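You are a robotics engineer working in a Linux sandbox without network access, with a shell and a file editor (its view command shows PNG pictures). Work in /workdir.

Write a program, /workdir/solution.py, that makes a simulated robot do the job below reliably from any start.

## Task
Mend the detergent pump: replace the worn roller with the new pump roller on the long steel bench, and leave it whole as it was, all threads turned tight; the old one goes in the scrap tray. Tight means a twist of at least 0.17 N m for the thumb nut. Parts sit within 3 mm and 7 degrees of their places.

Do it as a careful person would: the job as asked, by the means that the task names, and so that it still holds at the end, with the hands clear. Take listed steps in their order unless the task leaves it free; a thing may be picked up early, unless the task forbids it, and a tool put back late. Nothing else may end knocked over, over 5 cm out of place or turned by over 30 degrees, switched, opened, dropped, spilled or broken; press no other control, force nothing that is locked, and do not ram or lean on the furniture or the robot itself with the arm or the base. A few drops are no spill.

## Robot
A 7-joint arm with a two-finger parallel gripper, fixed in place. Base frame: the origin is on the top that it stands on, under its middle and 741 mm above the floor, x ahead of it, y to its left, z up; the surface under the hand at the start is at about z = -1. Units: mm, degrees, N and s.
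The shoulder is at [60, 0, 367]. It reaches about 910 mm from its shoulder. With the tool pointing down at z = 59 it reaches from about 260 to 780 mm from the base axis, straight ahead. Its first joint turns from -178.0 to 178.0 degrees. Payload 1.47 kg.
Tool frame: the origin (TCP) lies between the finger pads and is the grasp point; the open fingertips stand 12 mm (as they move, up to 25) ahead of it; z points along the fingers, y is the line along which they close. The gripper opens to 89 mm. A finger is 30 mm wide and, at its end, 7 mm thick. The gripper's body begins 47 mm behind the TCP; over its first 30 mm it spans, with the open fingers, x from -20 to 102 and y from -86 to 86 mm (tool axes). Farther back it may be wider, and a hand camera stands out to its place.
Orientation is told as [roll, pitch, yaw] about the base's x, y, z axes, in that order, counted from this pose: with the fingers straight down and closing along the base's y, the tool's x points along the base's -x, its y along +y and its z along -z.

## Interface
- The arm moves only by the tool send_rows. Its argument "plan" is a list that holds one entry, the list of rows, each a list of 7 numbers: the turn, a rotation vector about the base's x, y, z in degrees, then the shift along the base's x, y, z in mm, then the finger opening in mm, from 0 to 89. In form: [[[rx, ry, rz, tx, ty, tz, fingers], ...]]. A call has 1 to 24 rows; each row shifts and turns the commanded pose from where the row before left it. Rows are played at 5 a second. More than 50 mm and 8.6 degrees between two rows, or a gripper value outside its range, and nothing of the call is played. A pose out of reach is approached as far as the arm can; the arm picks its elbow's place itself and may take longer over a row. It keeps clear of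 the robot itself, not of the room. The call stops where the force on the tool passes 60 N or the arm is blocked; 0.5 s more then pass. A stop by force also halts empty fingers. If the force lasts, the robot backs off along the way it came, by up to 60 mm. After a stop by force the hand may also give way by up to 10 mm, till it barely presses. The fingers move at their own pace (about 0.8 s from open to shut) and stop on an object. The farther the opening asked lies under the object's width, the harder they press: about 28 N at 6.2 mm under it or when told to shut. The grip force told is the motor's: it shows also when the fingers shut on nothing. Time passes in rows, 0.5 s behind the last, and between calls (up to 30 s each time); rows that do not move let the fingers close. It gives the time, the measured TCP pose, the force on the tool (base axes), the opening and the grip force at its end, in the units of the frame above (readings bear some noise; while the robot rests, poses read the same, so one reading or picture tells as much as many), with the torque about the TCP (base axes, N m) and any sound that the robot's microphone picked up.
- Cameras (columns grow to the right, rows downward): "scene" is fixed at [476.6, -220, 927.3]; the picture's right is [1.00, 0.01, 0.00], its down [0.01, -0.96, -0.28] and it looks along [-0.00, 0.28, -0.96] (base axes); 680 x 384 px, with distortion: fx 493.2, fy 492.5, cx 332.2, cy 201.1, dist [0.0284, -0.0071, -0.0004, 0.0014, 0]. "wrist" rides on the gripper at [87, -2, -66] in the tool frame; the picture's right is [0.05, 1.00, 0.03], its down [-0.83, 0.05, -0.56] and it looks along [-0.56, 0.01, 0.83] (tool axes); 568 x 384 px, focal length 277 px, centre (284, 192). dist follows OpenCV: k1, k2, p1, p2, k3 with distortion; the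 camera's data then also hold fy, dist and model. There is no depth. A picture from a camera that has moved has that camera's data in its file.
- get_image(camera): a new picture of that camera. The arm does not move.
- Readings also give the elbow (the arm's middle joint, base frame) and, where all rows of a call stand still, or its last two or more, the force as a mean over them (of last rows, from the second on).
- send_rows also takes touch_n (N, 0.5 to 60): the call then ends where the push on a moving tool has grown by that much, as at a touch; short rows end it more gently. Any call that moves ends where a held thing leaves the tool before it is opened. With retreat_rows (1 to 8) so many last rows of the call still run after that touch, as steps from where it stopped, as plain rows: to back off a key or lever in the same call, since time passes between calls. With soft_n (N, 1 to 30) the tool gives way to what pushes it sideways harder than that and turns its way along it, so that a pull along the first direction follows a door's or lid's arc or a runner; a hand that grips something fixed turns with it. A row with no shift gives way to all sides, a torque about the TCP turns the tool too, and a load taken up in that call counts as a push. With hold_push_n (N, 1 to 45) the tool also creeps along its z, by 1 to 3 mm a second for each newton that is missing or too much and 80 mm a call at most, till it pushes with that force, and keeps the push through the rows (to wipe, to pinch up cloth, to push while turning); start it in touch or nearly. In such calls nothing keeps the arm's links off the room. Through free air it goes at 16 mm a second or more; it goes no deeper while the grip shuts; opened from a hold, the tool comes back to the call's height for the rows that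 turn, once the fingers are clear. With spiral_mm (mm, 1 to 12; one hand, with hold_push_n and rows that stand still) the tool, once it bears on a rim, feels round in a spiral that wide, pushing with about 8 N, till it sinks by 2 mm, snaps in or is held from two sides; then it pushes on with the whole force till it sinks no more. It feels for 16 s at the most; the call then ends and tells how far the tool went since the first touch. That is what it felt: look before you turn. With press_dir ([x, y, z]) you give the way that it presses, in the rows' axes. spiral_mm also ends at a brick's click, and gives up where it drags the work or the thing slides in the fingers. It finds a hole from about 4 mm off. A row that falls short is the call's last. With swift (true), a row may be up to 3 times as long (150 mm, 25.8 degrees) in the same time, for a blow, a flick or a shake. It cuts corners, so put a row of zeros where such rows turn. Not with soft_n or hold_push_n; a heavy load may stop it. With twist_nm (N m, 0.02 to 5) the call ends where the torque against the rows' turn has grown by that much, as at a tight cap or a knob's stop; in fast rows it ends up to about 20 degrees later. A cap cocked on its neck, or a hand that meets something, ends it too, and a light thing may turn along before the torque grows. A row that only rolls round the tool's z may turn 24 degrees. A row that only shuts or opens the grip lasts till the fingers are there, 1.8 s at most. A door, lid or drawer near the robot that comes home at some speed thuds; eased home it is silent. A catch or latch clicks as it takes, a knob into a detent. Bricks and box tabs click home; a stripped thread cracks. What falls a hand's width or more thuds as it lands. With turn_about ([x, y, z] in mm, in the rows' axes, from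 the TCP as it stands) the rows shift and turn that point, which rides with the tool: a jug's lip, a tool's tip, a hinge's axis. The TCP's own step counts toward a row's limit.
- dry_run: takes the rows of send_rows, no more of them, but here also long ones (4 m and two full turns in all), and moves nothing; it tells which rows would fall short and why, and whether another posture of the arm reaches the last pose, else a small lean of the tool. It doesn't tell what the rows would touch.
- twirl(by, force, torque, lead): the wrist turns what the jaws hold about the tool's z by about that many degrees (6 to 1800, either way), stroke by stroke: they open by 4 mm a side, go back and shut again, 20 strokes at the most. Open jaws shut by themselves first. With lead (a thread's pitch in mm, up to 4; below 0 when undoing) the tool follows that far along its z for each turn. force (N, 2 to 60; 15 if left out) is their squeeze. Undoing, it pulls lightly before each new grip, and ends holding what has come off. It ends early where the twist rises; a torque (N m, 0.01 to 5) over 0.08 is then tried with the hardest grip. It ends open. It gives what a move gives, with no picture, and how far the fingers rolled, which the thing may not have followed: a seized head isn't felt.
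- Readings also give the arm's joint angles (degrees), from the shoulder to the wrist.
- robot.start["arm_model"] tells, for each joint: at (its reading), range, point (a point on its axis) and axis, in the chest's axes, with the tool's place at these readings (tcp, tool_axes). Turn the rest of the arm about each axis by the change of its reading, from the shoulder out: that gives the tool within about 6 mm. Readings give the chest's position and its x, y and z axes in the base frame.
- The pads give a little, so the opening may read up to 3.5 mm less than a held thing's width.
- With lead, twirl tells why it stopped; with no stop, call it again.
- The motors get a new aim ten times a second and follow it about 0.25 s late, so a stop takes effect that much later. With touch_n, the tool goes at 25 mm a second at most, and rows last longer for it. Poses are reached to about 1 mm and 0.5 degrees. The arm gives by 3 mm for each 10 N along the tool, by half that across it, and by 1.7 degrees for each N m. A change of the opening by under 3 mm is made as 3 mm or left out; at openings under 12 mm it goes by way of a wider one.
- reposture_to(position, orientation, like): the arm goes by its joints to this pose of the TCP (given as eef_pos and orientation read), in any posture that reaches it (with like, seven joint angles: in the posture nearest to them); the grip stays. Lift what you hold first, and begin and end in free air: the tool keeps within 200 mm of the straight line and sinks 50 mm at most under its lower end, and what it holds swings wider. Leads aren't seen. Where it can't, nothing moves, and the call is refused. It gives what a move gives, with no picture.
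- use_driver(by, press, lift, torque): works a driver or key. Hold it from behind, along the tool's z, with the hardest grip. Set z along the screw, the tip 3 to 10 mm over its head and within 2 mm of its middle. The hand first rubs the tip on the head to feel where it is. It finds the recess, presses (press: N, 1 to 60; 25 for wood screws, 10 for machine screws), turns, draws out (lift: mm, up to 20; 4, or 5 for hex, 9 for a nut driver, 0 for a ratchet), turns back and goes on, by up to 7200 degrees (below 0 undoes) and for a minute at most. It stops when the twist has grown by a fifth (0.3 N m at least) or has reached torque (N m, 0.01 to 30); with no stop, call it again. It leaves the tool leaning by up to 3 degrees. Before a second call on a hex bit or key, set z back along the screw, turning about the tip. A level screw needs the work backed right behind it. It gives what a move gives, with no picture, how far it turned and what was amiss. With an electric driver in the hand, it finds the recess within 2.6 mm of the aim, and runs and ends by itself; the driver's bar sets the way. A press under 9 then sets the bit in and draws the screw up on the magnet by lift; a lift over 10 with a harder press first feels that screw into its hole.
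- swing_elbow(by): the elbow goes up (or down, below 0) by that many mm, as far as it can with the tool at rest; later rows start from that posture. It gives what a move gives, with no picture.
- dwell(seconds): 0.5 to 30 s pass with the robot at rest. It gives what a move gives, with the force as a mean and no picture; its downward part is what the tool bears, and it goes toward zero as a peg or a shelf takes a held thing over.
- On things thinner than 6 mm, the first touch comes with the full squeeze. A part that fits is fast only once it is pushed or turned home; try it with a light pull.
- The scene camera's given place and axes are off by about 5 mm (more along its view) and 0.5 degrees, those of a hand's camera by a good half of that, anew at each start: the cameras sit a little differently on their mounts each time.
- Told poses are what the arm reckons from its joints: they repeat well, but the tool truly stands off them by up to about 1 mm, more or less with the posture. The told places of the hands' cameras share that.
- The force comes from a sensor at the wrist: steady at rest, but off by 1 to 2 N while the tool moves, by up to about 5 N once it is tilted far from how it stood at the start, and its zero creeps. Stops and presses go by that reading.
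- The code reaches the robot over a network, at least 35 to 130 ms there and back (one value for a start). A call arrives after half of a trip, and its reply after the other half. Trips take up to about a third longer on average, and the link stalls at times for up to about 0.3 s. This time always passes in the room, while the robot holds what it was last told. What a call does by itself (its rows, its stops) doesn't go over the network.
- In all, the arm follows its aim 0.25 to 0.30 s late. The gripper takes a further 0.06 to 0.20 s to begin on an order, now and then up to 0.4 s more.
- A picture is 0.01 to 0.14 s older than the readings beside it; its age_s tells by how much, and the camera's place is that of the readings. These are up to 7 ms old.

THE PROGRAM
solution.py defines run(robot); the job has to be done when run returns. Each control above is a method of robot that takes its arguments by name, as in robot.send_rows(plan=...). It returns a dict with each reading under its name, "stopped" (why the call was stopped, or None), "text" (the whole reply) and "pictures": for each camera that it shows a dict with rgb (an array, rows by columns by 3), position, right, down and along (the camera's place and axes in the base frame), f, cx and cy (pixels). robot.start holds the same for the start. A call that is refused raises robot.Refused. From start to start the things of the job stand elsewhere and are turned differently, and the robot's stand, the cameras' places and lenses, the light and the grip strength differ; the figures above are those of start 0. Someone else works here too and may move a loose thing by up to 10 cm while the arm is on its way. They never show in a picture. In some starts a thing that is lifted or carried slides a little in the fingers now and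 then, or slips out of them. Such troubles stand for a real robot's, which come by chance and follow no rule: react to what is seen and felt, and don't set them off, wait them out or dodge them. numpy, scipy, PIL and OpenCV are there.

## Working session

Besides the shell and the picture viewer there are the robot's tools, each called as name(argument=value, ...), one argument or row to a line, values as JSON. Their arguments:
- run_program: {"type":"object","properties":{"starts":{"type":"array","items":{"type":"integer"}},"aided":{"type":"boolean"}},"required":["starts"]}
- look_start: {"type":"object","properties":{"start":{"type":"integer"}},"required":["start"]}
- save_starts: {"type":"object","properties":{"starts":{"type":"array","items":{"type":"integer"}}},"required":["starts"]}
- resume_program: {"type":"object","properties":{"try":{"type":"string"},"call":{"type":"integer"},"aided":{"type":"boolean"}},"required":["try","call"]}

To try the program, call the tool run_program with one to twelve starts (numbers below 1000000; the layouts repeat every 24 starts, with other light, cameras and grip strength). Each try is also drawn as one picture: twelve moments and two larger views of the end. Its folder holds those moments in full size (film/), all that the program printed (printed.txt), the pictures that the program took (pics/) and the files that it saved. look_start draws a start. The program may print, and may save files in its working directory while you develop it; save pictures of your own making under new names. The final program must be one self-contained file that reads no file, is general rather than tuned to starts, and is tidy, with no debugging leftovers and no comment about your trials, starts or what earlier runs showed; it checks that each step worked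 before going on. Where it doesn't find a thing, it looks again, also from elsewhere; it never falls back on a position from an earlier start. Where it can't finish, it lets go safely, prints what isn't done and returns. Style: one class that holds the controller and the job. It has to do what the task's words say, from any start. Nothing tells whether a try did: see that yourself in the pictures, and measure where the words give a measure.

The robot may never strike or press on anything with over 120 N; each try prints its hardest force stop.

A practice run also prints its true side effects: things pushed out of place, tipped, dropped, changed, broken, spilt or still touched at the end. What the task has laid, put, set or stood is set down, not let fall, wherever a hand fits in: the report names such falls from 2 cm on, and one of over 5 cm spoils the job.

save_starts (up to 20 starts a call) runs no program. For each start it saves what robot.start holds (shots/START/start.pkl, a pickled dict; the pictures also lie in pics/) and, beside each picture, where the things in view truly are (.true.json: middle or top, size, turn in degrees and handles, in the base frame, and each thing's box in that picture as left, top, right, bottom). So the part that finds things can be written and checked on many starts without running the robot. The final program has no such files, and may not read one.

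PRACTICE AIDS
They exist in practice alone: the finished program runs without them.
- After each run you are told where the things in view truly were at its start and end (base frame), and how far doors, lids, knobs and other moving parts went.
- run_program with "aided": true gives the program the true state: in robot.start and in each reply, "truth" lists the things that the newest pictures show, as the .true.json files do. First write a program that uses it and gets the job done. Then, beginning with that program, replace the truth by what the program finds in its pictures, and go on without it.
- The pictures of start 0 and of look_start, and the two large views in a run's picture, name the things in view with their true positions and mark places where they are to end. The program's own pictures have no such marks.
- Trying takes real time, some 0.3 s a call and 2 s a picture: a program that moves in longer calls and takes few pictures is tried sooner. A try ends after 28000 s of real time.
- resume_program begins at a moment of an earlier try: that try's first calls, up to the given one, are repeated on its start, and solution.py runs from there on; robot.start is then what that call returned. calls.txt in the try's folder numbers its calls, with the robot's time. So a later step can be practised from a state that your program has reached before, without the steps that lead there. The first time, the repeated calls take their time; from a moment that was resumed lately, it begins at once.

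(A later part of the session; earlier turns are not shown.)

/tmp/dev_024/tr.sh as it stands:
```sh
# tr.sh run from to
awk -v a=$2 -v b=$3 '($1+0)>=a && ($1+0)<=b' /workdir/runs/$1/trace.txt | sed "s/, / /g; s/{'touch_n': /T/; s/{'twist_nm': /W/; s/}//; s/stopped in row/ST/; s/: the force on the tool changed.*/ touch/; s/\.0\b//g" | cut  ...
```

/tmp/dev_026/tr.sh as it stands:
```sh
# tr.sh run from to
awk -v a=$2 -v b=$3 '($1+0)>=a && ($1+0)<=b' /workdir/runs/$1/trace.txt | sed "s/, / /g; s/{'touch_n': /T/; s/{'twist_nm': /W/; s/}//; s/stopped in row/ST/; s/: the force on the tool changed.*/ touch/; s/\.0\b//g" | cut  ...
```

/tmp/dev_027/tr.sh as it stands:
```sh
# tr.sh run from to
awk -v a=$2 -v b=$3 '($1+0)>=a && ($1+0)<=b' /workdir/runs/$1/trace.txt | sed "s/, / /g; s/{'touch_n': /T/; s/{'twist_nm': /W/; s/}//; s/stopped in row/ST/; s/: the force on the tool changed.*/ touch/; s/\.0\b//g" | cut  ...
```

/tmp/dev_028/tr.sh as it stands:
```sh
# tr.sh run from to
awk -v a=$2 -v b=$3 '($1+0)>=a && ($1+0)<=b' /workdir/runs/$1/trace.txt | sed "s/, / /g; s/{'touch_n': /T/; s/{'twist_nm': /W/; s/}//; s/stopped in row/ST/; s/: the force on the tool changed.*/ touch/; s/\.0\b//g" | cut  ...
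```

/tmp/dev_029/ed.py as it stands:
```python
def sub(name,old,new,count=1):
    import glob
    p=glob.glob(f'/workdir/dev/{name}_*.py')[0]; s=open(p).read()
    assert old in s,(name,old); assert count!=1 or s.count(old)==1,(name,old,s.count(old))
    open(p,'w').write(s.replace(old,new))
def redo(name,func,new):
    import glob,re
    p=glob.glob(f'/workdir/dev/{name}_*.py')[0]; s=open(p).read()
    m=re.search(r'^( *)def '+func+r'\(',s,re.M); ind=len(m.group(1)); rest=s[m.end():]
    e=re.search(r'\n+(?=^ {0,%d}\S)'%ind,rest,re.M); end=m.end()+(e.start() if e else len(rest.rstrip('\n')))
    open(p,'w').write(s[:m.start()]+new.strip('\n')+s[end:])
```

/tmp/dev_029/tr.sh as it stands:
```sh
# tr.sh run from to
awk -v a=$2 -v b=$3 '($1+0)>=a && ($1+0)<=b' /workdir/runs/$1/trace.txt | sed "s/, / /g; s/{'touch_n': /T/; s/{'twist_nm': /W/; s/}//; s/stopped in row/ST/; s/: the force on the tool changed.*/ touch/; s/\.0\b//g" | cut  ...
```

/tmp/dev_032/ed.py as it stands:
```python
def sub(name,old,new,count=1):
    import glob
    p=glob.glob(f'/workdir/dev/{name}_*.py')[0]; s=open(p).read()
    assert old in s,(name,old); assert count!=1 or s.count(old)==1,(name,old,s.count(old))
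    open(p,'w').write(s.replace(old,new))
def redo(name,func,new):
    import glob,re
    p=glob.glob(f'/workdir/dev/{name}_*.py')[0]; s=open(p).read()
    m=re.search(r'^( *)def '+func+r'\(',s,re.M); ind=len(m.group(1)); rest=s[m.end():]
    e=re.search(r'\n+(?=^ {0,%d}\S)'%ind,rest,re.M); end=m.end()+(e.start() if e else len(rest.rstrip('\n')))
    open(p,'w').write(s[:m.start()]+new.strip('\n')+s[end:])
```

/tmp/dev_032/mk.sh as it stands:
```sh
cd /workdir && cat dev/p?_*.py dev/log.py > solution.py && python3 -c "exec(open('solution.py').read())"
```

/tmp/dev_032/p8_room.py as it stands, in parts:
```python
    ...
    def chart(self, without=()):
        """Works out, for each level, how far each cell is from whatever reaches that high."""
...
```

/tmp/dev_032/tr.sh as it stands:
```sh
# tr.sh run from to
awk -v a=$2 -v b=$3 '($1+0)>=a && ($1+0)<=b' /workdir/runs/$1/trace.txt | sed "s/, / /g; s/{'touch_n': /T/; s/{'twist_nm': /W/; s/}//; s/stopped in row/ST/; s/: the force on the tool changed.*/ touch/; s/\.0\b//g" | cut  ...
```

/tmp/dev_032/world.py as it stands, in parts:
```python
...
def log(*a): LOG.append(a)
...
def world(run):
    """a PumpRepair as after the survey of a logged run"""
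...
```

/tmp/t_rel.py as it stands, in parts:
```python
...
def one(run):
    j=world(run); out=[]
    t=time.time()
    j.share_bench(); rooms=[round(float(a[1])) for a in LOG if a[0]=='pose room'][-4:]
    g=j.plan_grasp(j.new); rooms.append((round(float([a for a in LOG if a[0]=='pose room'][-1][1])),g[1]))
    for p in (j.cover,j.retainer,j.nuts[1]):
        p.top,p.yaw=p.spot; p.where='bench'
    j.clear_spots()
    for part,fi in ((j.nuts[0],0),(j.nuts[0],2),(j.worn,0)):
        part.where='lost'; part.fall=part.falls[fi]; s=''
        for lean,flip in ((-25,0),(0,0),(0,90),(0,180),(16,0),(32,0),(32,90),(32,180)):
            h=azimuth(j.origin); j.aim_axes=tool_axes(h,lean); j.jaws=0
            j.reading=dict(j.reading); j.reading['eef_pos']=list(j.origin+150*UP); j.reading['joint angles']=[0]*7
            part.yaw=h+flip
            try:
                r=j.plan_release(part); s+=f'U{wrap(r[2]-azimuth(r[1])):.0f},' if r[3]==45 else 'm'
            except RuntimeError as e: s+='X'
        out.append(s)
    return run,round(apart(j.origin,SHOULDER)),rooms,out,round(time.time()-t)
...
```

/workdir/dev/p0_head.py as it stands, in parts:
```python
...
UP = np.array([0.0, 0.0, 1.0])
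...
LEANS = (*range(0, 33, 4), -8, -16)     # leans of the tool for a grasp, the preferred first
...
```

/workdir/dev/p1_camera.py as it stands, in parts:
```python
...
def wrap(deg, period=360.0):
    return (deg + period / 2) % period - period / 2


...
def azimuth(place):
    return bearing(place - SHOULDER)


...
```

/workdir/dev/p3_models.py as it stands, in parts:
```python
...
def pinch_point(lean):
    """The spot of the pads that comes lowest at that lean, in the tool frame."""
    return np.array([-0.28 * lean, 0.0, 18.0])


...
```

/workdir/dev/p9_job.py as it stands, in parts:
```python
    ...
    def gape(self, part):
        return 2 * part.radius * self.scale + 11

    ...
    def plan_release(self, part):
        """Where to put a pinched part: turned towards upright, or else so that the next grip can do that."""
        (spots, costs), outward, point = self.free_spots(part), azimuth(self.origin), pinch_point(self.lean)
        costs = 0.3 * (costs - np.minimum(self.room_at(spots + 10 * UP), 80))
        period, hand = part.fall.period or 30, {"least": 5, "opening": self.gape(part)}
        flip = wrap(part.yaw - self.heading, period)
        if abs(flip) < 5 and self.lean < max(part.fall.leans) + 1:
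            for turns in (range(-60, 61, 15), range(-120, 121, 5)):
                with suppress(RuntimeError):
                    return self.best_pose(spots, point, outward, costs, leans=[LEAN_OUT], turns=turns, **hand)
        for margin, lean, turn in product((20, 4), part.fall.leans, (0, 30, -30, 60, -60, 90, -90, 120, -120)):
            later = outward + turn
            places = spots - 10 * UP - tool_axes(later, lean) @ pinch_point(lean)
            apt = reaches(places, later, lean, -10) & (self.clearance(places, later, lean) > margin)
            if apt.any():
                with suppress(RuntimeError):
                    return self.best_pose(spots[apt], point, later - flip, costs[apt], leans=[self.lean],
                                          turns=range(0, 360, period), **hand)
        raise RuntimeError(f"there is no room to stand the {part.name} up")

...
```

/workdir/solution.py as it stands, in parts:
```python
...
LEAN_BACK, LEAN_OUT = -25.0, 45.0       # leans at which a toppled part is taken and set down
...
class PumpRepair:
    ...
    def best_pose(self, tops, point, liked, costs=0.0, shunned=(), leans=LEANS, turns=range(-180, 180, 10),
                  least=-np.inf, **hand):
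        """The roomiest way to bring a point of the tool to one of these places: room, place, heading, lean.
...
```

View /tmp/v.png

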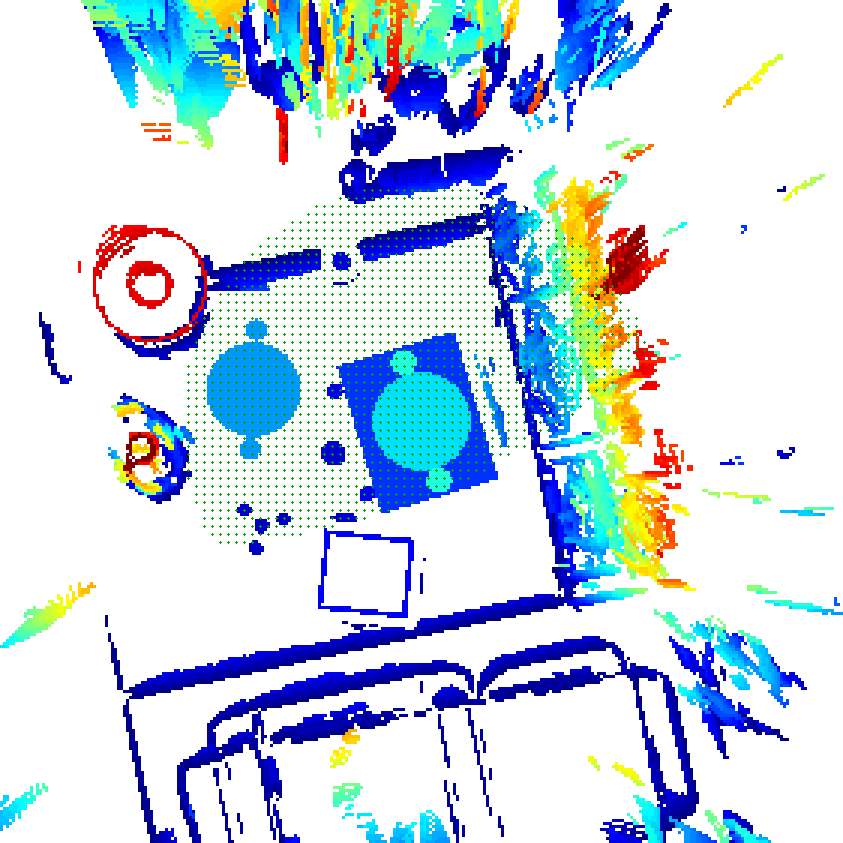

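```bash
cd /workdir && python3 - <<'E'
exec(open('/workdir/dev/ed.py').read())
sub('p9','''            for turns in (range(-60, 61, 15), range(-120, 121, 5)):
                with suppress(RuntimeError):
                    return self.best_pose(spots, point, outward, costs, leans=[LEAN_OUT], turns=turns, **hand)
''','''            for lean, turns in product((LEAN_OUT, LEAN_OUT - 10), (range(-60, 61, 10), range(-110, 111, 5))):
                with suppress(RuntimeError):
                    return self.best_pose(spots, point, outward, costs, leans=[lean], turns=turns, **hand)
''')
E
sed -i "s/if r\[3\]==45 else/if r[3] in (35,45) else/" /tmp/t_rel.py; timeout 560 python3 /tmp/t_rel.py; sh dev/mk.sh && cat dev/test_drop.py >> solution.py && python3 -c "exec(open('solution.py').read())"
```

```text
026_start44 308 [35, 29, 24, 12, (22, 0)] ['U20,U21,mmmmmm', 'U20,mmmmmmm', 'U20,mmmmmmm'] 17
027_start44 308 [35, 28, 24, 12, (22, 0)] ['U20,U21,mmmmmm', 'U20,mmmmmmm', 'U20,mmmmmmm'] 18
027_start53 624 [34, 12, 33, 23, (-5, -16)] ['U-80,U-80,mXmmmm', 'U-80,mmmmmmm', 'U-75,mmmmmXm'] 19
```

run_program(
  starts=[53,69,44,81,60,52],
  aided=true,
)

```text
start 53: the program ran to its end; ended at 1096 s after 672 calls; force stops 0; side effects: none; picture: runs/033_start53/film.png
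truly, at the start (base frame, mm): pump roller middle [299.0, -552.0, 51.0], turned -73.0 degrees; pump roller middle [311.0, -591.0, 51.0], turned -73.0 degrees; pump roller middle [236.0, -408.0, 3.0], turned 74.0 degrees; roller retainer middle [322.0, -566.0, 71.0], turned -73.0 degrees; pump cover middle [316.0, -568.0, 70.0], turned -73.0 degrees; thumb nut middle [299.0, -509.0, 99.0], turned -128.0 degrees; thumb nut middle [334.0, -627.0, 98.0], turned -73.0 degrees; worn roller middle [339.0, -561.0, 51.0], turned -73.0 degrees; scrap tray top [261.0, -721.0, -5.0], turned -96.0 degrees; draw lever middle [268.0, -272.0, 23.0], turned -78.0 degrees; pivot pin middle [327.0, -312.0, -2.0], turned -171.0 degrees; draw lever middle [361.0, -245.0, 23.0], turned -59.0 degrees; ice cream tap middle [306.0, -110.0, 55.0], turned -78.0 degrees; kitchen roll middle [45.0, -432.0, 106.0], turned -136.0 degrees; draw lever middle [428.0, -225.0, 23.0], turned -54.0 degrees; drip tray middle [166.0, -140.0, 1.0], turned -78.0 degrees
truly, at the end (base frame, mm): pump roller middle [299.0, -552.0, 51.0], turned -73.0 degrees; pump roller middle [311.0, -591.0, 51.0], turned -73.0 degrees; pump roller middle [235.0, -258.0, 1.0], turned -23.0 degrees; roller retainer middle [322.0, -566.0, 71.0], turned -73.0 degrees; pump cover middle [316.0, -568.0, 70.0], turned -73.0 degrees; thumb nut middle [299.0, -509.0, 99.0], turned -128.0 degrees; thumb nut middle [92.0, -576.0, 1.0], turned 61.0 degrees; worn roller middle [339.0, -561.0, 51.0], turned -73.0 degrees; scrap tray top [261.0, -721.0, -5.0], turned -96.0 degrees; draw lever middle [268.0, -272.0, 23.0], turned -78.0 degrees; ice cream tap middle [306.0, -110.0, 55.0], turned -78.0 degrees; pivot pin middle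 [327.0, -312.0, -2.0], turned -171.0 degrees; kitchen roll middle [45.0, -431.0, 106.0], turned -136.0 degrees; draw lever middle [361.0, -245.0, 23.0], turned -59.0 degrees; drip tray middle [166.0, -140.0, 1.0], turned -78.0 degrees; draw lever middle [428.0, -225.0, 23.0], turned -54.0 degrees
truly, parts that move: pizza box left back ear turns from 90 (shut) to 0 (open) degrees: 0 at the start, 0 to 0 on the way, 0 at the end; pizza box left lid wing turns from 90 (shut) to 0 (open) degrees: 0 at the start, 0 to 0 on the way, 0 at the end; pizza box left side turns from 90 (shut) to 0 (open) degrees: 0 at the start, 0 to 0 on the way, 0 at the end; pizza box left front ear turns from 90 (shut) to 0 (open) degrees: 0 at the start, 0 to 0 on the way, 0 at the end; pizza box front wall turns from 90 (shut) to 0 (open) degrees: -0 at the start, -0 to -0 on the way, -0 at the end; pizza box back wall turns from 90 (shut) to 0 (open) degrees: -0 at the start, -0 to -0 on the way, -0 at the end; pizza box wall top turns from 90 (shut) to 0 (open) degrees: 0 at the start, 0 to 0 on the way, 0 at the end; pizza box inner wall turns from 90 (shut) to 0 (open) degrees: 0 at the start, 0 to 0 on the way, 0 at the end

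start 69: the program crashed; ended at 346 s after 213 calls; force stops 0; side effects: dose base is still touched; picture: runs/033_start69/film.png
truly, at the start (base frame, mm): pump roller middle [136.0, 292.0, 10.0], turned -85.0 degrees; pump roller middle [185.0, 480.0, 55.0], turned 46.0 degrees; pump roller middle [146.0, 490.0, 55.0], turned 46.0 degrees; roller retainer middle [159.0, 478.0, 75.0], turned 46.0 degrees; pump cover middle [163.0, 474.0, 74.0], turned 46.0 degrees; thumb nut middle [122.0, 431.0, 100.0], turned 46.0 degrees; thumb nut middle [204.0, 517.0, 100.0], turned 46.0 degrees; worn roller middle [157.0, 452.0, 55.0], turned 46.0 degrees; scrap tray top [297.0, 551.0, 2.0], turned -104.0 degrees; carbon cartridge middle [290.0, 273.0, 111.0], turned -143.0 degrees; detergent pump middle [171.0, 467.0, 48.0], turned 46.0 degrees; tumbler middle [408.0, 387.0, 44.0], turned -148.0 degrees; scrap tray middle [297.0, 551.0, 12.0], turned -104.0 degrees; leaflet middle [6.0, 602.0, 131.0], turned 50.0 degrees; pivot pin middle [-97.0, 365.0, 5.0], turned -37.0 degrees; pizza box left side middle [407.0, 604.0, 0.0], turned to 0.0 degrees (shut 90.0, open 0.0)
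truly, at the end (base frame, mm): 
truly, parts that move: pizza box left side turns from 90 (shut) to 0 (open) degrees: 0 at the start, 0 to 0 on the way, 0 at the end; pizza box left back ear turns from 90 (shut) to 0 (open) degrees: 0 at the start, 0 to 0 on the way, 0 at the end; pizza box left front ear turns from 90 (shut) to 0 (open) degrees: 0 at the start, 0 to 0 on the way, 0 at the end; pizza box left lid wing turns from 90 (shut) to 0 (open) degrees: 0 at the start, 0 to 0 on the way, 0 at the end
Traceback (most recent call last):
  File "solution.py", line 1725, in run
    j.take(part)
    ~~~~~~^^^^^^
  File "solution.py", line 1306, in take
    self.close_in(part)
    ~~~~~~~~~~~~~^^^^^^
  File "solution.py", line 1272, in close_in
    self.approach(self.grip_point(part), part.top, (17, 5, 0))
    ~~~~~~~~~~~~~^^^^^^^^^^^^^^^^^^^^^^^^^^^^^^^^^^^^^^^^^^^^^
  File "solution.py", line 749, in approach
    raise RuntimeError("something is in the way")
RuntimeError: something is in the way

start 44: the program ran to its end; ended at 1658 s after 920 calls; force stops 0; side effects: dose roller0 on the floor; picture: runs/033_start44/film.png
truly, at the start (base frame, mm): pump roller middle [242.0, 221.0, 51.0], turned 14.0 degrees; pump roller middle [412.0, 357.0, 6.0], turned 123.0 degrees; pump roller middle [253.0, 258.0, 51.0], turned 15.0 degrees; roller retainer middle [257.0, 242.0, 70.0], turned 15.0 degrees; pump cover middle [258.0, 237.0, 69.0], turned 15.0 degrees; thumb nut middle [202.0, 222.0, 96.0], turned 162.0 degrees; thumb nut middle [314.0, 251.0, 95.0], turned 15.0 degrees; worn roller middle [280.0, 231.0, 51.0], turned 15.0 degrees; scrap tray top [426.0, 187.0, -1.0], turned 28.0 degrees; draw lever middle [-62.0, 392.0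, 27.0], turned 23.0 degrees; draw lever middle [-45.0, 320.0, 27.0], turned 9.0 degrees; leaflet middle [235.0, 475.0, 127.0], turned 11.0 degrees; draw lever middle [-23.0, 257.0, 27.0], turned 3.0 degrees; pivot pin middle [48.0, 289.0, 2.0], turned -44.0 degrees; ice cream tap middle [-192.0, 293.0, 63.0], turned 5.0 degrees; leaflet middle [-233.0, 525.0, 127.0], turned 11.0 degrees
truly, at the end (base frame, mm): pump roller middle [242.0, 221.0, 51.0], turned 15.0 degrees; pump roller middle [253.0, 258.0, 51.0], turned 15.0 degrees; roller retainer middle [257.0, 242.0, 70.0], turned 15.0 degrees; pump cover middle [258.0, 237.0, 69.0], turned 15.0 degrees; thumb nut middle [202.0, 222.0, 96.0], turned 162.0 degrees; thumb nut middle [312.0, 32.0, 7.0], turned 68.0 degrees; worn roller middle [280.0, 231.0, 51.0], turned 15.0 degrees; scrap tray top [426.0, 187.0, -1.0], turned 28.0 degrees; detergent pump middle [261.0, 227.0, 44.0], turned 15.0 degrees; pivot pin middle [48.0, 289.0, 2.0], turned -44.0 degrees; leaflet middle [235.0, 475.0, 127.0], turned 11.0 degrees; draw lever middle [-23.0, 257.0, 27.0], turned 3.0 degrees; ice cream tap middle [-192.0, 293.0, 63.0], turned 5.0 degrees; scrap tray middle [426.0, 187.0, 9.0], turned 28.0 degrees; tumbler middle [307.0, -17.0, 41.0], turned -98.0 degrees
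truly, parts that move: pizza box left side turns from 90 (shut) to 0 (open) degrees: 0 at the start, 0 to 0 on the way, -0 at the end; pizza box left front ear turns from 90 (shut) to 0 (open) degrees: 0 at the start, 0 to 0 on the way, 0 at the end; pizza box left back ear turns from 90 (shut) to 0 (open) degrees: 0 at the start, 0 to 0 on the way, 0 at the end; pizza box left lid wing turns from 90 (shut) to 0 (open) degrees: 0 at the start, 0 to 0 on the way, -0 at the end; pizza box front wall turns from 90 (shut) to 0 (open) degrees: -0 at the start, -0 to -0 on the way, 0 at the end; pizza box wall top turns from 90 (shut) to 0 (open) degrees: 0 at the start, 0 to 0 on the way, 0 at the end; pizza box back wall turns from 90 (shut) to 0 (open) degrees: -0 at the start, -0 to -0 on the way, -0 at the end; pizza box inner wall turns from 90 (shut) to 0 (open) degrees: 0 at the start, 0 to 0 on the way, 0 at the end

start 81: the program crashed; ended at 178 s after 112 calls; force stops 0; side effects: the hand isn't clear of dose nut1; picture: runs/033_start81/film.png
truly, at the start (base frame, mm): pump roller middle [112.0, 618.0, 58.0], turned 56.0 degrees; pump roller middle [61.0, 716.0, 11.0], turned 156.0 degrees; pump roller middle [93.0, 655.0, 58.0], turned 56.0 degrees; roller retainer middle [108.0, 645.0, 79.0], turned 57.0 degrees; pump cover middle [113.0, 642.0, 78.0], turned 57.0 degrees; thumb nut middle [79.0, 590.0, 105.0], turned 57.0 degrees; thumb nut middle [147.0, 693.0, 107.0], turned 169.0 degrees; worn roller middle [135.0, 652.0, 58.0], turned 57.0 degrees; scrap tray top [234.0, 766.0, 3.0], turned 69.0 degrees; pivot pin middle [-90.0, 495.0, 5.0], turned -31.0 degrees; draw lever middle [-40.0, 396.0, 31.0], turned 55.0 degrees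; leaflet middle [-69.0, 763.0, 131.0], turned 59.0 degrees; detergent pump middle [122.0, 636.0, 51.0], turned 56.0 degrees; draw lever middle [-139.0, 468.0, 31.0], turned 68.0 degrees; draw lever middle [-213.0, 500.0, 31.0], turned 54.0 degrees; ice cream tap middle [-234.0, 319.0, 68.0], turned 79.0 degrees
truly, at the end (base frame, mm): pump roller middle [112.0, 617.0, 58.0], turned 57.0 degrees; pump roller middle [61.0, 716.0, 11.0], turned 156.0 degrees; pump roller middle [93.0, 654.0, 58.0], turned 57.0 degrees; roller retainer middle [108.0, 645.0, 79.0], turned 57.0 degrees; pump cover middle [114.0, 641.0, 78.0], turned 57.0 degrees; thumb nut middle [80.0, 590.0, 105.0], turned 57.0 degrees; thumb nut middle [142.0, 498.0, 11.0], turned 175.0 degrees; worn roller middle [135.0, 652.0, 58.0], turned 57.0 degrees; scrap tray top [234.0, 766.0, 3.0], turned 69.0 degrees; detergent pump middle [123.0, 635.0, 51.0], turned 57.0 degrees; pivot pin middle [-90.0, 495.0, 5.0], turned -31.0 degrees; draw lever middle [-40.0, 396.0, 31.0], turned 55.0 degrees; draw lever middle [-139.0, 468.0, 31.0], turned 68.0 degrees; scrap tray middle [234.0, 766.0, 13.0], turned 69.0 degrees; drip tray middle [-24.0, 242.0, 9.0], turned 102.0 degrees; leaflet middle [-69.0, 763.0, 131.0], turned 59.0 degrees
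truly, parts that move: pizza box left back ear turns from 90 (shut) to 0 (open) degrees: 0 at the start, 0 to 0 on the way, 0 at the end; pizza box left side turns from 90 (shut) to 0 (open) degrees: 0 at the start, 0 to 0 on the way, 0 at the end; pizza box left lid wing turns from 90 (shut) to 0 (open) degrees: 0 at the start, 0 to 0 on the way, 0 at the end
Traceback (most recent call last):
  File "solution.py", line 1720, in run
    j.set_aside(part)
    ~~~~~~~~~~~^^^^^^
  File "solution.py", line 1552, in set_aside
    self.park(part)
    ~~~~~~~~~^^^^^^
  File "solution.py", line 1400, in park
    if self.set_down(top, yaw - self.twist, self.tilt) > 3.5 and self.check_grip(self.look()):
       ~~~~~~~~~~~~~^^^^^^^^^^^^^^^^^^^^^^^^^^^^^^^^^^
  File "solution.py", line 1395, in set_down
    return self.height_over(top)
           ~~~~~~~~~~~~~~~~^^^^^
  File "solution.py", line 1376, in height_over
    self.check_grip(self.look())
    ~~~~~~~~~~~~~~~^^^^^^^^^^^^^
  File "solution.py", line 1290, in check_grip
    raise RuntimeError(f"the {self.held.name} is no longer held")
RuntimeError: the thumb nut is no longer held

start 60: the program ran to its end; ended at 849 s after 532 calls; force stops 0; side effects: none; picture: runs/033_start60/film.png
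truly, at the start (base frame, mm): pump roller middle [491.0, 298.0, 50.0], turned 14.0 degrees; pump roller middle [479.0, 190.0, 3.0], turned -138.0 degrees; pump roller middle [503.0, 338.0, 50.0], turned 14.0 degrees; roller retainer middle [507.0, 320.0, 70.0], turned 14.0 degrees; pump cover middle [508.0, 315.0, 69.0], turned 14.0 degrees; thumb nut middle [449.0, 300.0, 97.0], turned 14.0 degrees; thumb nut middle [568.0, 329.0, 98.0], turned -134.0 degrees; worn roller middle [531.0, 308.0, 50.0], turned 14.0 degrees; scrap tray top [656.0, 350.0, -5.0], turned 15.0 degrees; detergent pump middle [511.0, 304.0, 43.0], turned 14.0 degrees; pivot pin middle [256.0, 373.0, -3.0], turned -82.0 degrees; tumbler middle [635.0, 60.0, 37.0], turned -120.0 degrees
truly, at the end (base frame, mm): pump roller middle [500.0, 68.0, 3.0], turned -36.0 degrees; roller retainer middle [507.0, 320.0, 70.0], turned 14.0 degrees; pump cover middle [508.0, 315.0, 69.0], turned 14.0 degrees; thumb nut middle [534.0, 188.0, 1.0], turned 26.0 degrees; tumbler middle [635.0, 60.0, 37.0], turned -120.0 degrees; detergent pump middle [511.0, 304.0, 43.0], turned 14.0 degrees
truly, parts that move: pizza box left back ear turns from 90 (shut) to 0 (open) degrees: 0 at the start, 0 to 0 on the way, 0 at the end; pizza box left lid wing turns from 90 (shut) to 0 (open) degrees: 0 at the start, 0 to 0 on the way, 0 at the end; pizza box left side turns from 90 (shut) to 0 (open) degrees: 0 at the start, 0 to 0 on the way, 0 at the end; pizza box left front ear turns from 90 (shut) to 0 (open) degrees: 0 at the start, 0 to 0 on the way, 0 at the end; pizza box front wall turns from 90 (shut) to 0 (open) degrees: -0 at the start, -0 to -0 on the way, -0 at the end; pizza box wall top turns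 from 90 (shut) to 0 (open) degrees: 0 at the start, 0 to 0 on the way, 0 at the end; pizza box back wall turns from 90 (shut) to 0 (open) degrees: -0 at the start, -0 to -0 on the way, -0 at the end; pizza box inner wall turns from 90 (shut) to 0 (open) degrees: 0 at the start, 0 to 0 on the way, 0 at the end

start 52: the program ran to its end; ended at 929 s after 539 calls; force stops 0; side effects: none; picture: runs/033_start52/film.png
truly, at the start (base frame, mm): pump roller middle [107.0, 446.0, 49.0], turned 73.0 degrees; pump roller middle [54.0, 285.0, 4.0], turned 69.0 degrees; pump roller middle [80.0, 474.0, 49.0], turned 73.0 degrees; roller retainer middle [96.0, 470.0, 68.0], turned 73.0 degrees; pump cover middle [102.0, 468.0, 67.0], turned 73.0 degrees; thumb nut middle [85.0, 413.0, 92.0], turned 73.0 degrees; thumb nut middle [118.0, 523.0, 94.0], turned -76.0 degrees; worn roller middle [118.0, 483.0, 49.0], turned 73.0 degrees; scrap tray top [147.0, 603.0, -3.0], turned -127.0 degrees; leaflet middle [-98.0, 595.0, 125.0], turned 56.0 degrees; detergent pump middle [111.0, 465.0, 41.0], turned 73.0 degrees; pivot pin middle [-131.0, 328.0, 0.0], turned -34.0 degrees; carbon cartridge middle [257.0, 388.0, 106.0], turned -75.0 degrees; draw lever middle [-114.0, 234.0, 25.0], turned 47.0 degrees; draw lever middle [-188.0, 280.0, 25.0], turned 64.0 degrees; scrap tray middle [147.0, 603.0, 7.0], turned -127.0 degrees
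truly, at the end (base frame, mm): pump roller middle [107.0, 446.0, 49.0], turned 73.0 degrees; pump roller middle [297.0, 412.0, 4.0], turned 95.0 degrees; pump roller middle [80.0, 474.0, 49.0], turned 74.0 degrees; roller retainer middle [96.0, 470.0, 68.0], turned 74.0 degrees; pump cover middle [102.0, 468.0, 67.0], turned 74.0 degrees; thumb nut middle [85.0, 413.0, 92.0], turned 74.0 degrees; thumb nut middle [218.0, 379.0, 5.0], turned 112.0 degrees; worn roller middle [118.0, 483.0, 49.0], turned 74.0 degrees; carbon cartridge middle [257.0, 388.0, 106.0], turned -75.0 degrees; detergent pump middle [111.0, 465.0, 41.0], turned 73.0 degrees; pizza box left side middle [330.0, 624.0, -6.0], turned to 0.0 degrees (shut 90.0, open 0.0); pizza box left front ear middle [421.0, 563.0, -6.0], turned to 0.0 degrees (shut 90.0, open 0.0); pizza box front wall middle [477.0, 649.0, -6.0], turned to -0.0 degrees (shut 90.0, open 0.0); pizza box middle [387.0, 709.0, -6.0], turned 56.0 degrees; pizza box wall top middle [496.0, 637.0, -6.0], turned to 0.0 degrees (shut 90.0, open 0.0); pizza box inner wall middle [514.0, 625.0, -6.0], turned to 0.0 degrees (shut 90.0, open 0.0)
truly, parts that move: pizza box left back ear turns from 90 (shut) to 0 (open) degrees: 0 at the start, 0 to 0 on the way, 0 at the end; pizza box left side turns from 90 (shut) to 0 (open) degrees: 0 at the start, 0 to 0 on the way, 0 at the end; pizza box left front ear turns from 90 (shut) to 0 (open) degrees: 0 at the start, 0 to 0 on the way, 0 at the end; pizza box left lid wing turns from 90 (shut) to 0 (open) degrees: 0 at the start, 0 to 0 on the way, 0 at the end; pizza box front wall turns from 90 (shut) to 0 (open) degrees: -0 at the start, -0 to -0 on the way, -0 at the end; pizza box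 wall top turns from 90 (shut) to 0 (open) degrees: 0 at the start, 0 to 0 on the way, 0 at the end; pizza box inner wall turns from 90 (shut) to 0 (open) degrees: 0 at the start, 0 to 0 on the way, 0 at the end; pizza box back wall turns from 90 (shut) to 0 (open) degrees: -0 at the start, -0 to -0 on the way, -0 at the end
```

```bash
cd /workdir && cp /tmp/solution_029.py solution.py; for s in 53 69 44 60 52; do echo == $s; grep "^DROP\|^AFTER\|^MISHAP\|^turn up\|^release" runs/033_start$s/log.txt | sed 's/, ((-[0-9]*, 0, 10[0-9]), 0, -\?[0-9]*)//; s/((-[0-9]*, 0, 10[0-9]), 0, -\?[0-9]*), //' | cut -c1-110; done; tail -5 runs/033_start69/log.txt; sh dev/tr.sh 033_start69 204 215
```

```text
== 53
DROP thumb nut [((-36, -135, 12), 90, -170)] @143
turn up 90.0 17.48 0 @150
release [132.65, -608.09, 11.9] 107.5 -0.03 @158
turn up 90.0 14.09 -16 @172
release [132.65, -688.09, 11.9] -41.71 45.0 @180
AFTER None bench [((55, -200, 9), 0, 110)] @197
DROP thumb nut [((87, -240, 9), 180, -140)] @218
turn up 180 -64.13 20 @234
release [140.65, -528.09, 11.9] -104.37 19.98 @242
AFTER None bench [] @262
turn up 180 21.35 -25.0 @277
release [132.65, -688.09, 11.9] -41.71 45.0 @285
turn up 58.0 -32.67 0 @300
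release [132.65, -688.09, 11.9] -41.71 45.0 @308
DROP thumb nut [((15, -100, 9), 0, -170)] @343
AFTER None bench [((15, -100, 9), 0, -170)] @352
DROP thumb nut [((-5, -121, 9), 180, -25)] @373
turn up 180 -43.11 -16 @380
release [132.65, -688.09, 11.9] -41.71 45.0 @388
turn up 90.0 -42.28 0 @402
release [132.65, -688.09, 11.9] -41.71 45.0 @410
turn up 90.0 -38.92 0 @424
release [132.65, -688.09, 11.9] -41.71 45.0 @432
turn up 90.0 -40.73 4 @446
release [172.65, -560.09, 11.9] -17.05 3.97 @454
turn up 90.0 -15.83 -25.0 @468
release [132.65, -688.09, 11.9] -41.71 45.0 @476
MISHAP locate the thumb nut could not be stood up [128.9, -661.7, 335.0] 36.0 @490
AFTER None bench [((53, -202, 9), 0, 114)] @496
DROP thumb nut [((-57, -217, 9), 0, 134)] @517
AFTER None bench [((-57, -217, 9), 0, 134)] @526
DROP new roller [((-119, 31, 9), 90, 134)] @548
turn up 90 121.73 0 @559
release [180.65, -544.09, 15.52] -108.21 -0.05 @570
turn up 90 -12.26 -25.0 @589
release [132.65, -688.09, 15.52] -41.71 45.0 @597
AFTER None bench [((56, -207, 11), 0, -84)] @613
DROP new roller [((-320, 11, 9), 90, 50)] @633
MISHAP locate the hand cannot get to a place [149.3, -538.1, 334.9] 30.8 @639
MISHAP locate the hand cannot get to a place [234.8, -257.5, 335.0] 30.8 @649
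MISHAP locate the hand cannot get to a place [235.3, -258.0, 334.6] 30.8 @659
MISHAP locate the hand cannot get to a place [235.2, -257.8, 334.6] 30.8 @669
AFTER the hand cannot get to a place lost [((-320, 11, 9), 90, 50)] @671
== 69
DROP thumb nut [((-78, -189, 12), 90, 10)] @136
MISHAP locate the hand cannot get to a place [92.8, 359.7, 334.8] 35.6 @143
MISHAP locate the hand cannot get to a place [245.6, 285.5, 335.0] 35.6 @153
MISHAP locate the hand cannot get to a place [246.7, 284.3, 335.0] 35.6 @163
MISHAP locate the hand cannot get to a place [247.0, 284.7, 335.2] 35.6 @173
AFTER the hand cannot get to a place lost [((-78, -189, 12), 90, 10)] @175
DROP new roller [] @196
AFTER None bench [] @206
== 44
DROP thumb nut [((21, -156, 11), 90, -3)] @130
turn up 90.0 -99.32 28 @137
release [409.5, 292.95, 13.99] 10.21 27.96 @145
turn up 90.0 9.5 -25.0 @160
release [401.5, 292.95, 13.99] 69.56 45.0 @168
AFTER None bench [((153, 9, 8), 0, -130)] @185
DROP thumb nut [((58, -222, 8), 180, 134)] @206
turn up 180 83.46 -25.0 @213
release [401.5, 292.95, 13.99] 69.56 45.0 @221
turn up 90.0 71.42 0 @235
release [401.5, 292.95, 13.99] 69.56 45.0 @243
turn up 90.0 70.31 0 @257
release [401.5, 292.95, 13.99] 69.56 45.0 @265
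turn up 90.0 62.76 0 @279
release [401.5, 292.95, 13.99] 69.56 45.0 @287
turn up 90.0 68.59 0 @301
release [401.5, 292.95, 13.99] 69.56 45.0 @309
MISHAP locate the thumb nut could not be stood up [400.9, 292.7, 335.2] 34.4 @323
turn up 90.0 61.86 0 @327
release [401.5, 292.95, 13.99] 69.56 45.0 @335
turn up 90.0 69.64 0 @349
release [401.5, 292.95, 13.99] 69.56 45.0 @357
turn up 90.0 70.72 0 @371
release [401.5, 292.95, 13.99] 69.56 45.0 @379
turn up 90.0 59.24 0 @393
release [401.5, 292.95, 13.99] 69.56 45.0 @401
turn up 90.0 74.64 0 @416
release [401.5, 292.95, 13.99] 69.56 45.0 @424
turn up 90.0 64.61 0 @438
release [401.5, 292.95, 13.99] 69.56 45.0 @446
MISHAP locate the thumb nut could not be stood up [401.4, 292.9, 334.7] 34.4 @460
turn up 90.0 73.88 0 @464
release [401.5, 292.95, 13.99] 69.56 45.0 @472
turn up 90.0 74.83 0 @486
release [401.5, 292.95, 13.99] 69.56 45.0 @494
turn up 90.0 60.54 0 @508
release [401.5, 292.95, 13.99] 69.56 45.0 @516
turn up 58.0 67.94 0 @530
release [401.5, 292.95, 13.99] 69.56 45.0 @538
AFTER None bench [((153, 10, 8), 0, 175)] @554
DROP thumb nut [((19, -108, 8), 180, -10)] @575
turn up 180 -59.48 -25.0 @582
release [401.5, 292.95, 13.99] 69.56 45.0 @590
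turn up 58.0 52.97 -8 @606
release [401.5, 292.95, 13.99] 69.56 45.0 @614
turn up 90.0 -97.28 -16 @627
release [401.5, 292.95, 13.99] 69.56 45.0 @635
MISHAP locate a move was stopped in row 23: the arm was blocked; the commanded pose is now the measured one [4
AFTER None bench [((153, 1, 8), 0, 42)] @652
DROP thumb nut [((8, -208, 11), 90, 100)] @673
MISHAP locate the hand cannot get to a place [305.8, 119.5, 335.7] 34.7 @680
MISHAP locate the hand cannot get to a place [327.6, 38.7, 335.8] 34.7 @690
MISHAP locate the hand cannot get to a place [328.0, 39.0, 335.6] 34.7 @700
MISHAP locate the hand cannot get to a place [328.1, 39.0, 336.1] 34.7 @710
AFTER the hand cannot get to a place lost [((8, -208, 11), 90, 100)] @712
DROP new roller [((0, 21, 55), 0, 1), ((241, -154, 8), 90, 24)] @733
turn up 90 -66.66 0 @750
release [417.5, 308.95, 17.37] 9.4 0.01 @758
turn up 90 12.23 -25.0 @773
release [393.5, 332.95, 17.37] 65.24 45.0 @781
AFTER None bench [((0, 21, 55), 0, 1), ((155, 48, 10), 0, -160)] @798
DROP new roller [((0, 21, 55), 0, 1), ((40, -624, -731), 90, -121)] @819
turn up 90 -148.76 32 @832
MISHAP locate something is in the way [186.1, 292.5, 54.9] 29.2 @837
MISHAP locate the new roller was not found [72.4, 269.9, 334.6] 29.2 @865
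MISHAP locate the new roller was not found [144.9, 256.2, 334.8] 29.2 @891
MISHAP locate the new roller was not found [143.6, 257.2, 335.0] 29.2 @917
AFTER the new roller was not found lost [((0, 21, 55), 0, 1)] @919
== 60
DROP thumb nut [((38, -114, 9), 0, 171)] @125
AFTER None bench [((38, -114, 9), 0, 171)] @134
DROP thumb nut [((-65, -226, 9), 180, -21)] @167
turn up 180 -130.13 -25.0 @175
release [580.77, 170.32, 11.57] 6.9 45.0 @184
turn up 90.0 7.19 -25.0 @199
release [580.77, 170.32, 11.57] 6.9 45.0 @207
AFTER None bench [((25, -162, 9), 0, 122)] @223
DROP thumb nut [((139, -182, 9), 180, -162)] @244
turn up 180 -75.18 -25.0 @254
release [580.77, 170.32, 11.57] 6.9 45.0 @262
AFTER None bench [((5, -157, 9), 0, -100)] @278
DROP thumb nut [((34, -146, 9), 0, -85)] @299
AFTER None bench [((34, -146, 9), 0, -85)] @309
DROP thumb nut [((-7, -129, 9), 0, 13)] @330
AFTER None bench [((-7, -129, 9), 0, 13)] @339
DROP new roller [((-58, -217, 9), 90, -19), ((0, 24, 58), 0, 0)] @360
turn up 90 -106.29 -25.0 @367
release [484.77, 98.32, 15.17] 11.97 45.0 @375
AFTER None bench [((-77, -205, 11), 180, 178)] @392
DROP new roller [((-12, -162, 9), 90, -53), ((0, 24, 58), 0, 0)] @413
turn up 90 31.3 4 @420
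MISHAP locate something is in the way [535.8, 153.9, 34.5] 30.4 @424
turn up 90 119.1 4 @435
MISHAP locate something is in the way [537.6, 153.5, 34.5] 30.4 @439
turn up 90 119.79 0 @450
release [492.77, 82.32, 15.17] -65.73 -0.02 @458
turn up 90 20.86 -25.0 @477
release [484.77, 98.32, 15.17] 11.97 45.0 @485
AFTER None bench [((-85, -205, 11), 180, 27)] @501
DROP new roller [((-67, -236, 11), 180, -50), ((0, 24, 58), 0, 0)] @522
AFTER None bench [((-67, -236, 11), 180, -50)] @531
== 52
DROP thumb nut [((-143, 30, 7), 180, 101), ((-57, 0, 97), 0, 1)] @131
turn up 58.0 -99.81 -8 @141
release [268.78, 515.82, 12.81] 77.05 45.0 @149
turn up 180 -39.66 -25.0 @164
release [276.78, 515.82, 12.81] 77.81 45.0 @172
turn up 58.0 8.8 -8 @187
release [332.78, 467.82, 12.81] -64.74 -8.02 @195
turn up 90.0 25.27 -25.0 @209
MISHAP locate the fingers did not close on the thumb nut [336.9, 471.4, 23.1] 34.7 @217
turn up 90.0 60.71 -25.0 @228
release [276.78, 515.82, 12.81] 77.81 45.0 @236
AFTER None bench [((-57, 0, 97), 0, 1), ((95, -168, 7), 0, 65)] @252
DROP thumb nut [((-110, -103, 7), 180, -159), ((-57, 0, 97), 0, 1)] @273
turn up 180 -102.02 -25.0 @280
release [276.78, 515.82, 12.81] 77.81 45.0 @288
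turn up 58.0 51.28 -25.0 @303
release [276.78, 515.82, 12.81] 77.81 45.0 @311
AFTER None bench [((-57, 0, 97), 0, 1), ((94, -160, 7), 0, -28)] @327
DROP thumb nut [((-57, 0, 97), 0, 1), ((-51, -137, 10), 90, 39)] @348
MISHAP locate the hand cannot get to a place [207.9, 231.0, 335.5] 35.2 @362
MISHAP locate the hand cannot get to a place [214.5, 376.4, 334.9] 35.2 @372
MISHAP locate the hand cannot get to a place [214.1, 376.5, 334.9] 35.2 @382
MISHAP locate the hand cannot get to a place [214.8, 376.4, 335.7] 35.2 @392
AFTER the hand cannot get to a place lost [((-51, -137, 10), 90, 39)] @394
DROP new roller [((0, 21, 54), 0, 1), ((49, -192, 7), 90, -83)] @415
turn up 90 17.75 -25.0 @429
release [276.78, 515.82, 16.18] 77.81 45.0 @437
AFTER None bench [((96, -166, 9), 0, -60)] @454
DROP new roller [((0, 21, 54), 0, 1), ((35, -289, 7), 90, 163)] @475
turn up 90 -84.29 -25.0 @482
release [276.78, 515.82, 16.18] 77.81 45.0 @490
AFTER None bench [((94, -164, 9), 180, -28)] @508
DROP new roller [((0, 21, 54), 0, 1), ((2, -203, 9), 0, 22)] @529
AFTER None bench [((0, 21, 54), 0, 1), ((2, -203, 9), 0, 22)] @538
see new roller [194.56, 399.34, -1.4] [0.96, 0.57] @204
seen new roller bench [194.78, 399.98, 21.43] 148.81 @204
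AFTER None bench [] @206
pose room -11.0 [-31.06, -74.91, 22.83] -100.0 0 @206
over new roller 0.92 [0.22, 0.08, 0.0] 0.0 @211
204 pic [254.3 375.2 335] [-0.1 -0.3 -47.4] 29.6
205 pic [254.3 375.2 335] [-0.1 -0.3 -47.4] 29.6
206 pic [254.3 375.2 335] [-0.1 -0.3 -47.4] 29.6
207 t330 n24 [-186.7 -59 24.7 0] 46  > [195.9 399.9 335] e [1.1 -0.1 0] o [-0.1 0.1 126] F [-0.1 -0.1 -0.5] T 0.01 g 46 j [44 -10 25 126 5 64 122] 
208 t336 n22 [0 0 0 -108.3] 46 T8 > [195.4 399.7 226.1] e [0.6 -0.3 -0.6] o [-0.1 0.1 126.2] F [-0.3 0 -0.4] T 0.02 g 45.5 j [44 -1 27 136 0 45 125] 
209 t340 n21 [0 0 0 -103.3] 46 T8 > [195.4 399.9 123.2] e [0.6 -0.1 -0.2] o [-0.1 0.1 126.2] F [-0.5 -0.2 -0.5] T 0.01 g 45.5 j [46 15 24 139 -13 28 135] 
210 t341 n1 [0 0 0 0] 46  > [195.5 399.9 123.4] e [0.7 -0.1 0] o [-0.1 0.1 126.2] F [-0.3 -0.2 -0.5] T 0.01 g 45.5 j [46 15 24 139 -13 28 135] 
211 pic [195.5 399.9 123.4] [-0.1 0.1 126.2] 45.5
212 t342 n1 [0 0 0 0] 30  > [195.5 399.9 123.4] e [0.7 -0.1 0] o [-0.1 0.1 125.6] F [-0.4 -0.4 -0.2] T 0.01 g 29.9 j [47 15 24 139 -13 28 135] 
213 t346 n15 [0 -0.5 0.2 -73] 30 T6 > [195 400.7 65.1] e [0.7 0.5 14.7] o [-0.1 0.1 125.7] F [-0.2 0 0.2] T 0.01 g 29.9 j [52 25 16 137 -21 20 142] ST 14 touch
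```

```bash
cd /workdir && sh dev/tr.sh 033_start44 634 642; cat > /tmp/t_cr.py <<'E'
exec(open('/workdir/dev/world.py').read())
from multiprocessing import Pool
def one(run):
    L=open(f'/workdir/runs/{run}/log.txt').read().splitlines()
    i=[k for k,l in enumerate(L) if 'cannot get to a place' in l][0]
    l=[l for l in L[:i] if l.startswith('seen')][-1]
    m=re.match(r'seen (.*) toppled (\[.*\]) (\S+)',l)
    j=world(run); part=j.nuts[0] if 'nut' in m[1] else j.new
    part.where='lost'; part.top=np.array(eval(m[2])); part.yaw=float(m[3]); part.fall=part.falls[0]; j.jaws=j.gape(part); j.chart()
    middle=part.top+(10-part.fall.height*j.scale)*UP; out=[]
    for turns,leans in ((range(0,360,90),LEANS),(range(0,360,10),LEANS),(range(0,360,10),(*LEANS,38,45,-25))):
        try:
            r=j.best_pose(middle,pinch_point(0),part.yaw,turns=turns,leans=leans); out.append((round(r[0],1),round(wrap(r[2]-part.yaw)),round(wrap(r[2]-azimuth(middle))),r[3]))
        except RuntimeError: out.append(None)
    return run,m[1],out
with Pool(2) as p:
    for r in p.imap(one,['033_start53','033_start69','033_start44','033_start52','032_start66','032_start24012']): print(*r,flush=True)
E
timeout 560 python3 /tmp/t_cr.py
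```

```text
634 t1058 n1 [0 0 0 0] 0  > [412.7 268.7 23.4] e [-0.9 -0.4 -0.6] o [0 -15.8 119.8] F [-0.2 0.2 0.7] T -0.01 g 23.9 j [14 36 18 131 20 15 70] 
635 t1059 n2 [0 0 0 45] 0  > [413 268.1 69.5] e [-0.6 -1 0.5] o [0 -15.8 119.8] F [0.4 0.6 0.3] T 0.02 g 23.9 j [14 27 19 134 21 21 71] 
636 t1065 n23 [170.1 -6.6 8.9 0] 0  > [407.3 276.9 70.6] e [0.3 -1.1 1.6] o [0.2 40.2 -83.3] F [0.1 0.9 -0.2] T 0 g 23.9 j [31 50 -22 121 -90 -56 17] ST 23: the arm was blocked; the commande
637 t1066 n2 [0 0 0 0] 0  > [407.3 277 70.6] e [0 0.1 0] o [0.2 40.2 -83.4] F [0.1 0.9 0] T 0.01 g 23.9 j [31 50 -22 121 -90 -56 17] 
638 t1069 n16 [0 0 0 -70.6] 0 T3 > [407.8 276.4 23.4] e [0.5 -0.5 23.4] o [0.1 40.2 -83.4] F [0.2 0.4 0.6] T 0.02 g 23.9 j [28 57 -19 118 -86 -55 11] ST 13 touch
639 t1070 n1 [0 0 0 0] 34  > [407 277.2 23.3] e [-0.3 0.3 -0.1] o [0.1 40.2 -83.4] F [0.2 0.8 0.1] T 0.03 g 34 j [28 57 -19 118 -85 -55 11] 
640 t1073 n14 [0 0 0 35] 34 T5 > [407.3 277 58.3] e [0 0.1 -0.1] o [0.2 40.1 -83.4] F [-0.2 0.9 -0.1] T -0.02 g 34 j [29 51 -20 120 -89 -55 15] 
641 pic [407.3 277 58.3] [0.2 40.1 -83.4] 34
642 pic [407.3 277 58.3] [0.2 40.1 -83.4] 34
033_start53 new roller [(np.float64(-33.8), 0, 126, 32), (np.float64(-28.7), -140, -14, -16), (np.float64(-15.3), -140, -14, -25)]
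033_start69 thumb nut [(np.float64(-11.8), -180, -129, 28), (np.float64(-13.0), 40, 91, -16), (np.float64(-3.8), 50, 101, -25)]
033_start44 thumb nut [(np.float64(-14.0), 90, 105, -16), (np.float64(-3.8), 40, 55, -16), (np.float64(0.5), 50, 65, -25)]
033_start52 thumb nut [(np.float64(-16.0), 0, 136, -16), (np.float64(-15.3), -10, 126, -16), (np.float64(-3.8), 0, 136, -25)]
032_start66 thumb nut [(np.float64(-22.2), 0, 73, 32), (np.float64(-3.0), 70, 143, -16), (np.float64(-3.0), 70, 143, -16)]
032_start24012 new roller [(np.float64(35.0), 0, -75, 0), (np.float64(35.0), 0, -75, 0), (np.float64(35.0), 0, -75, 0)]
```

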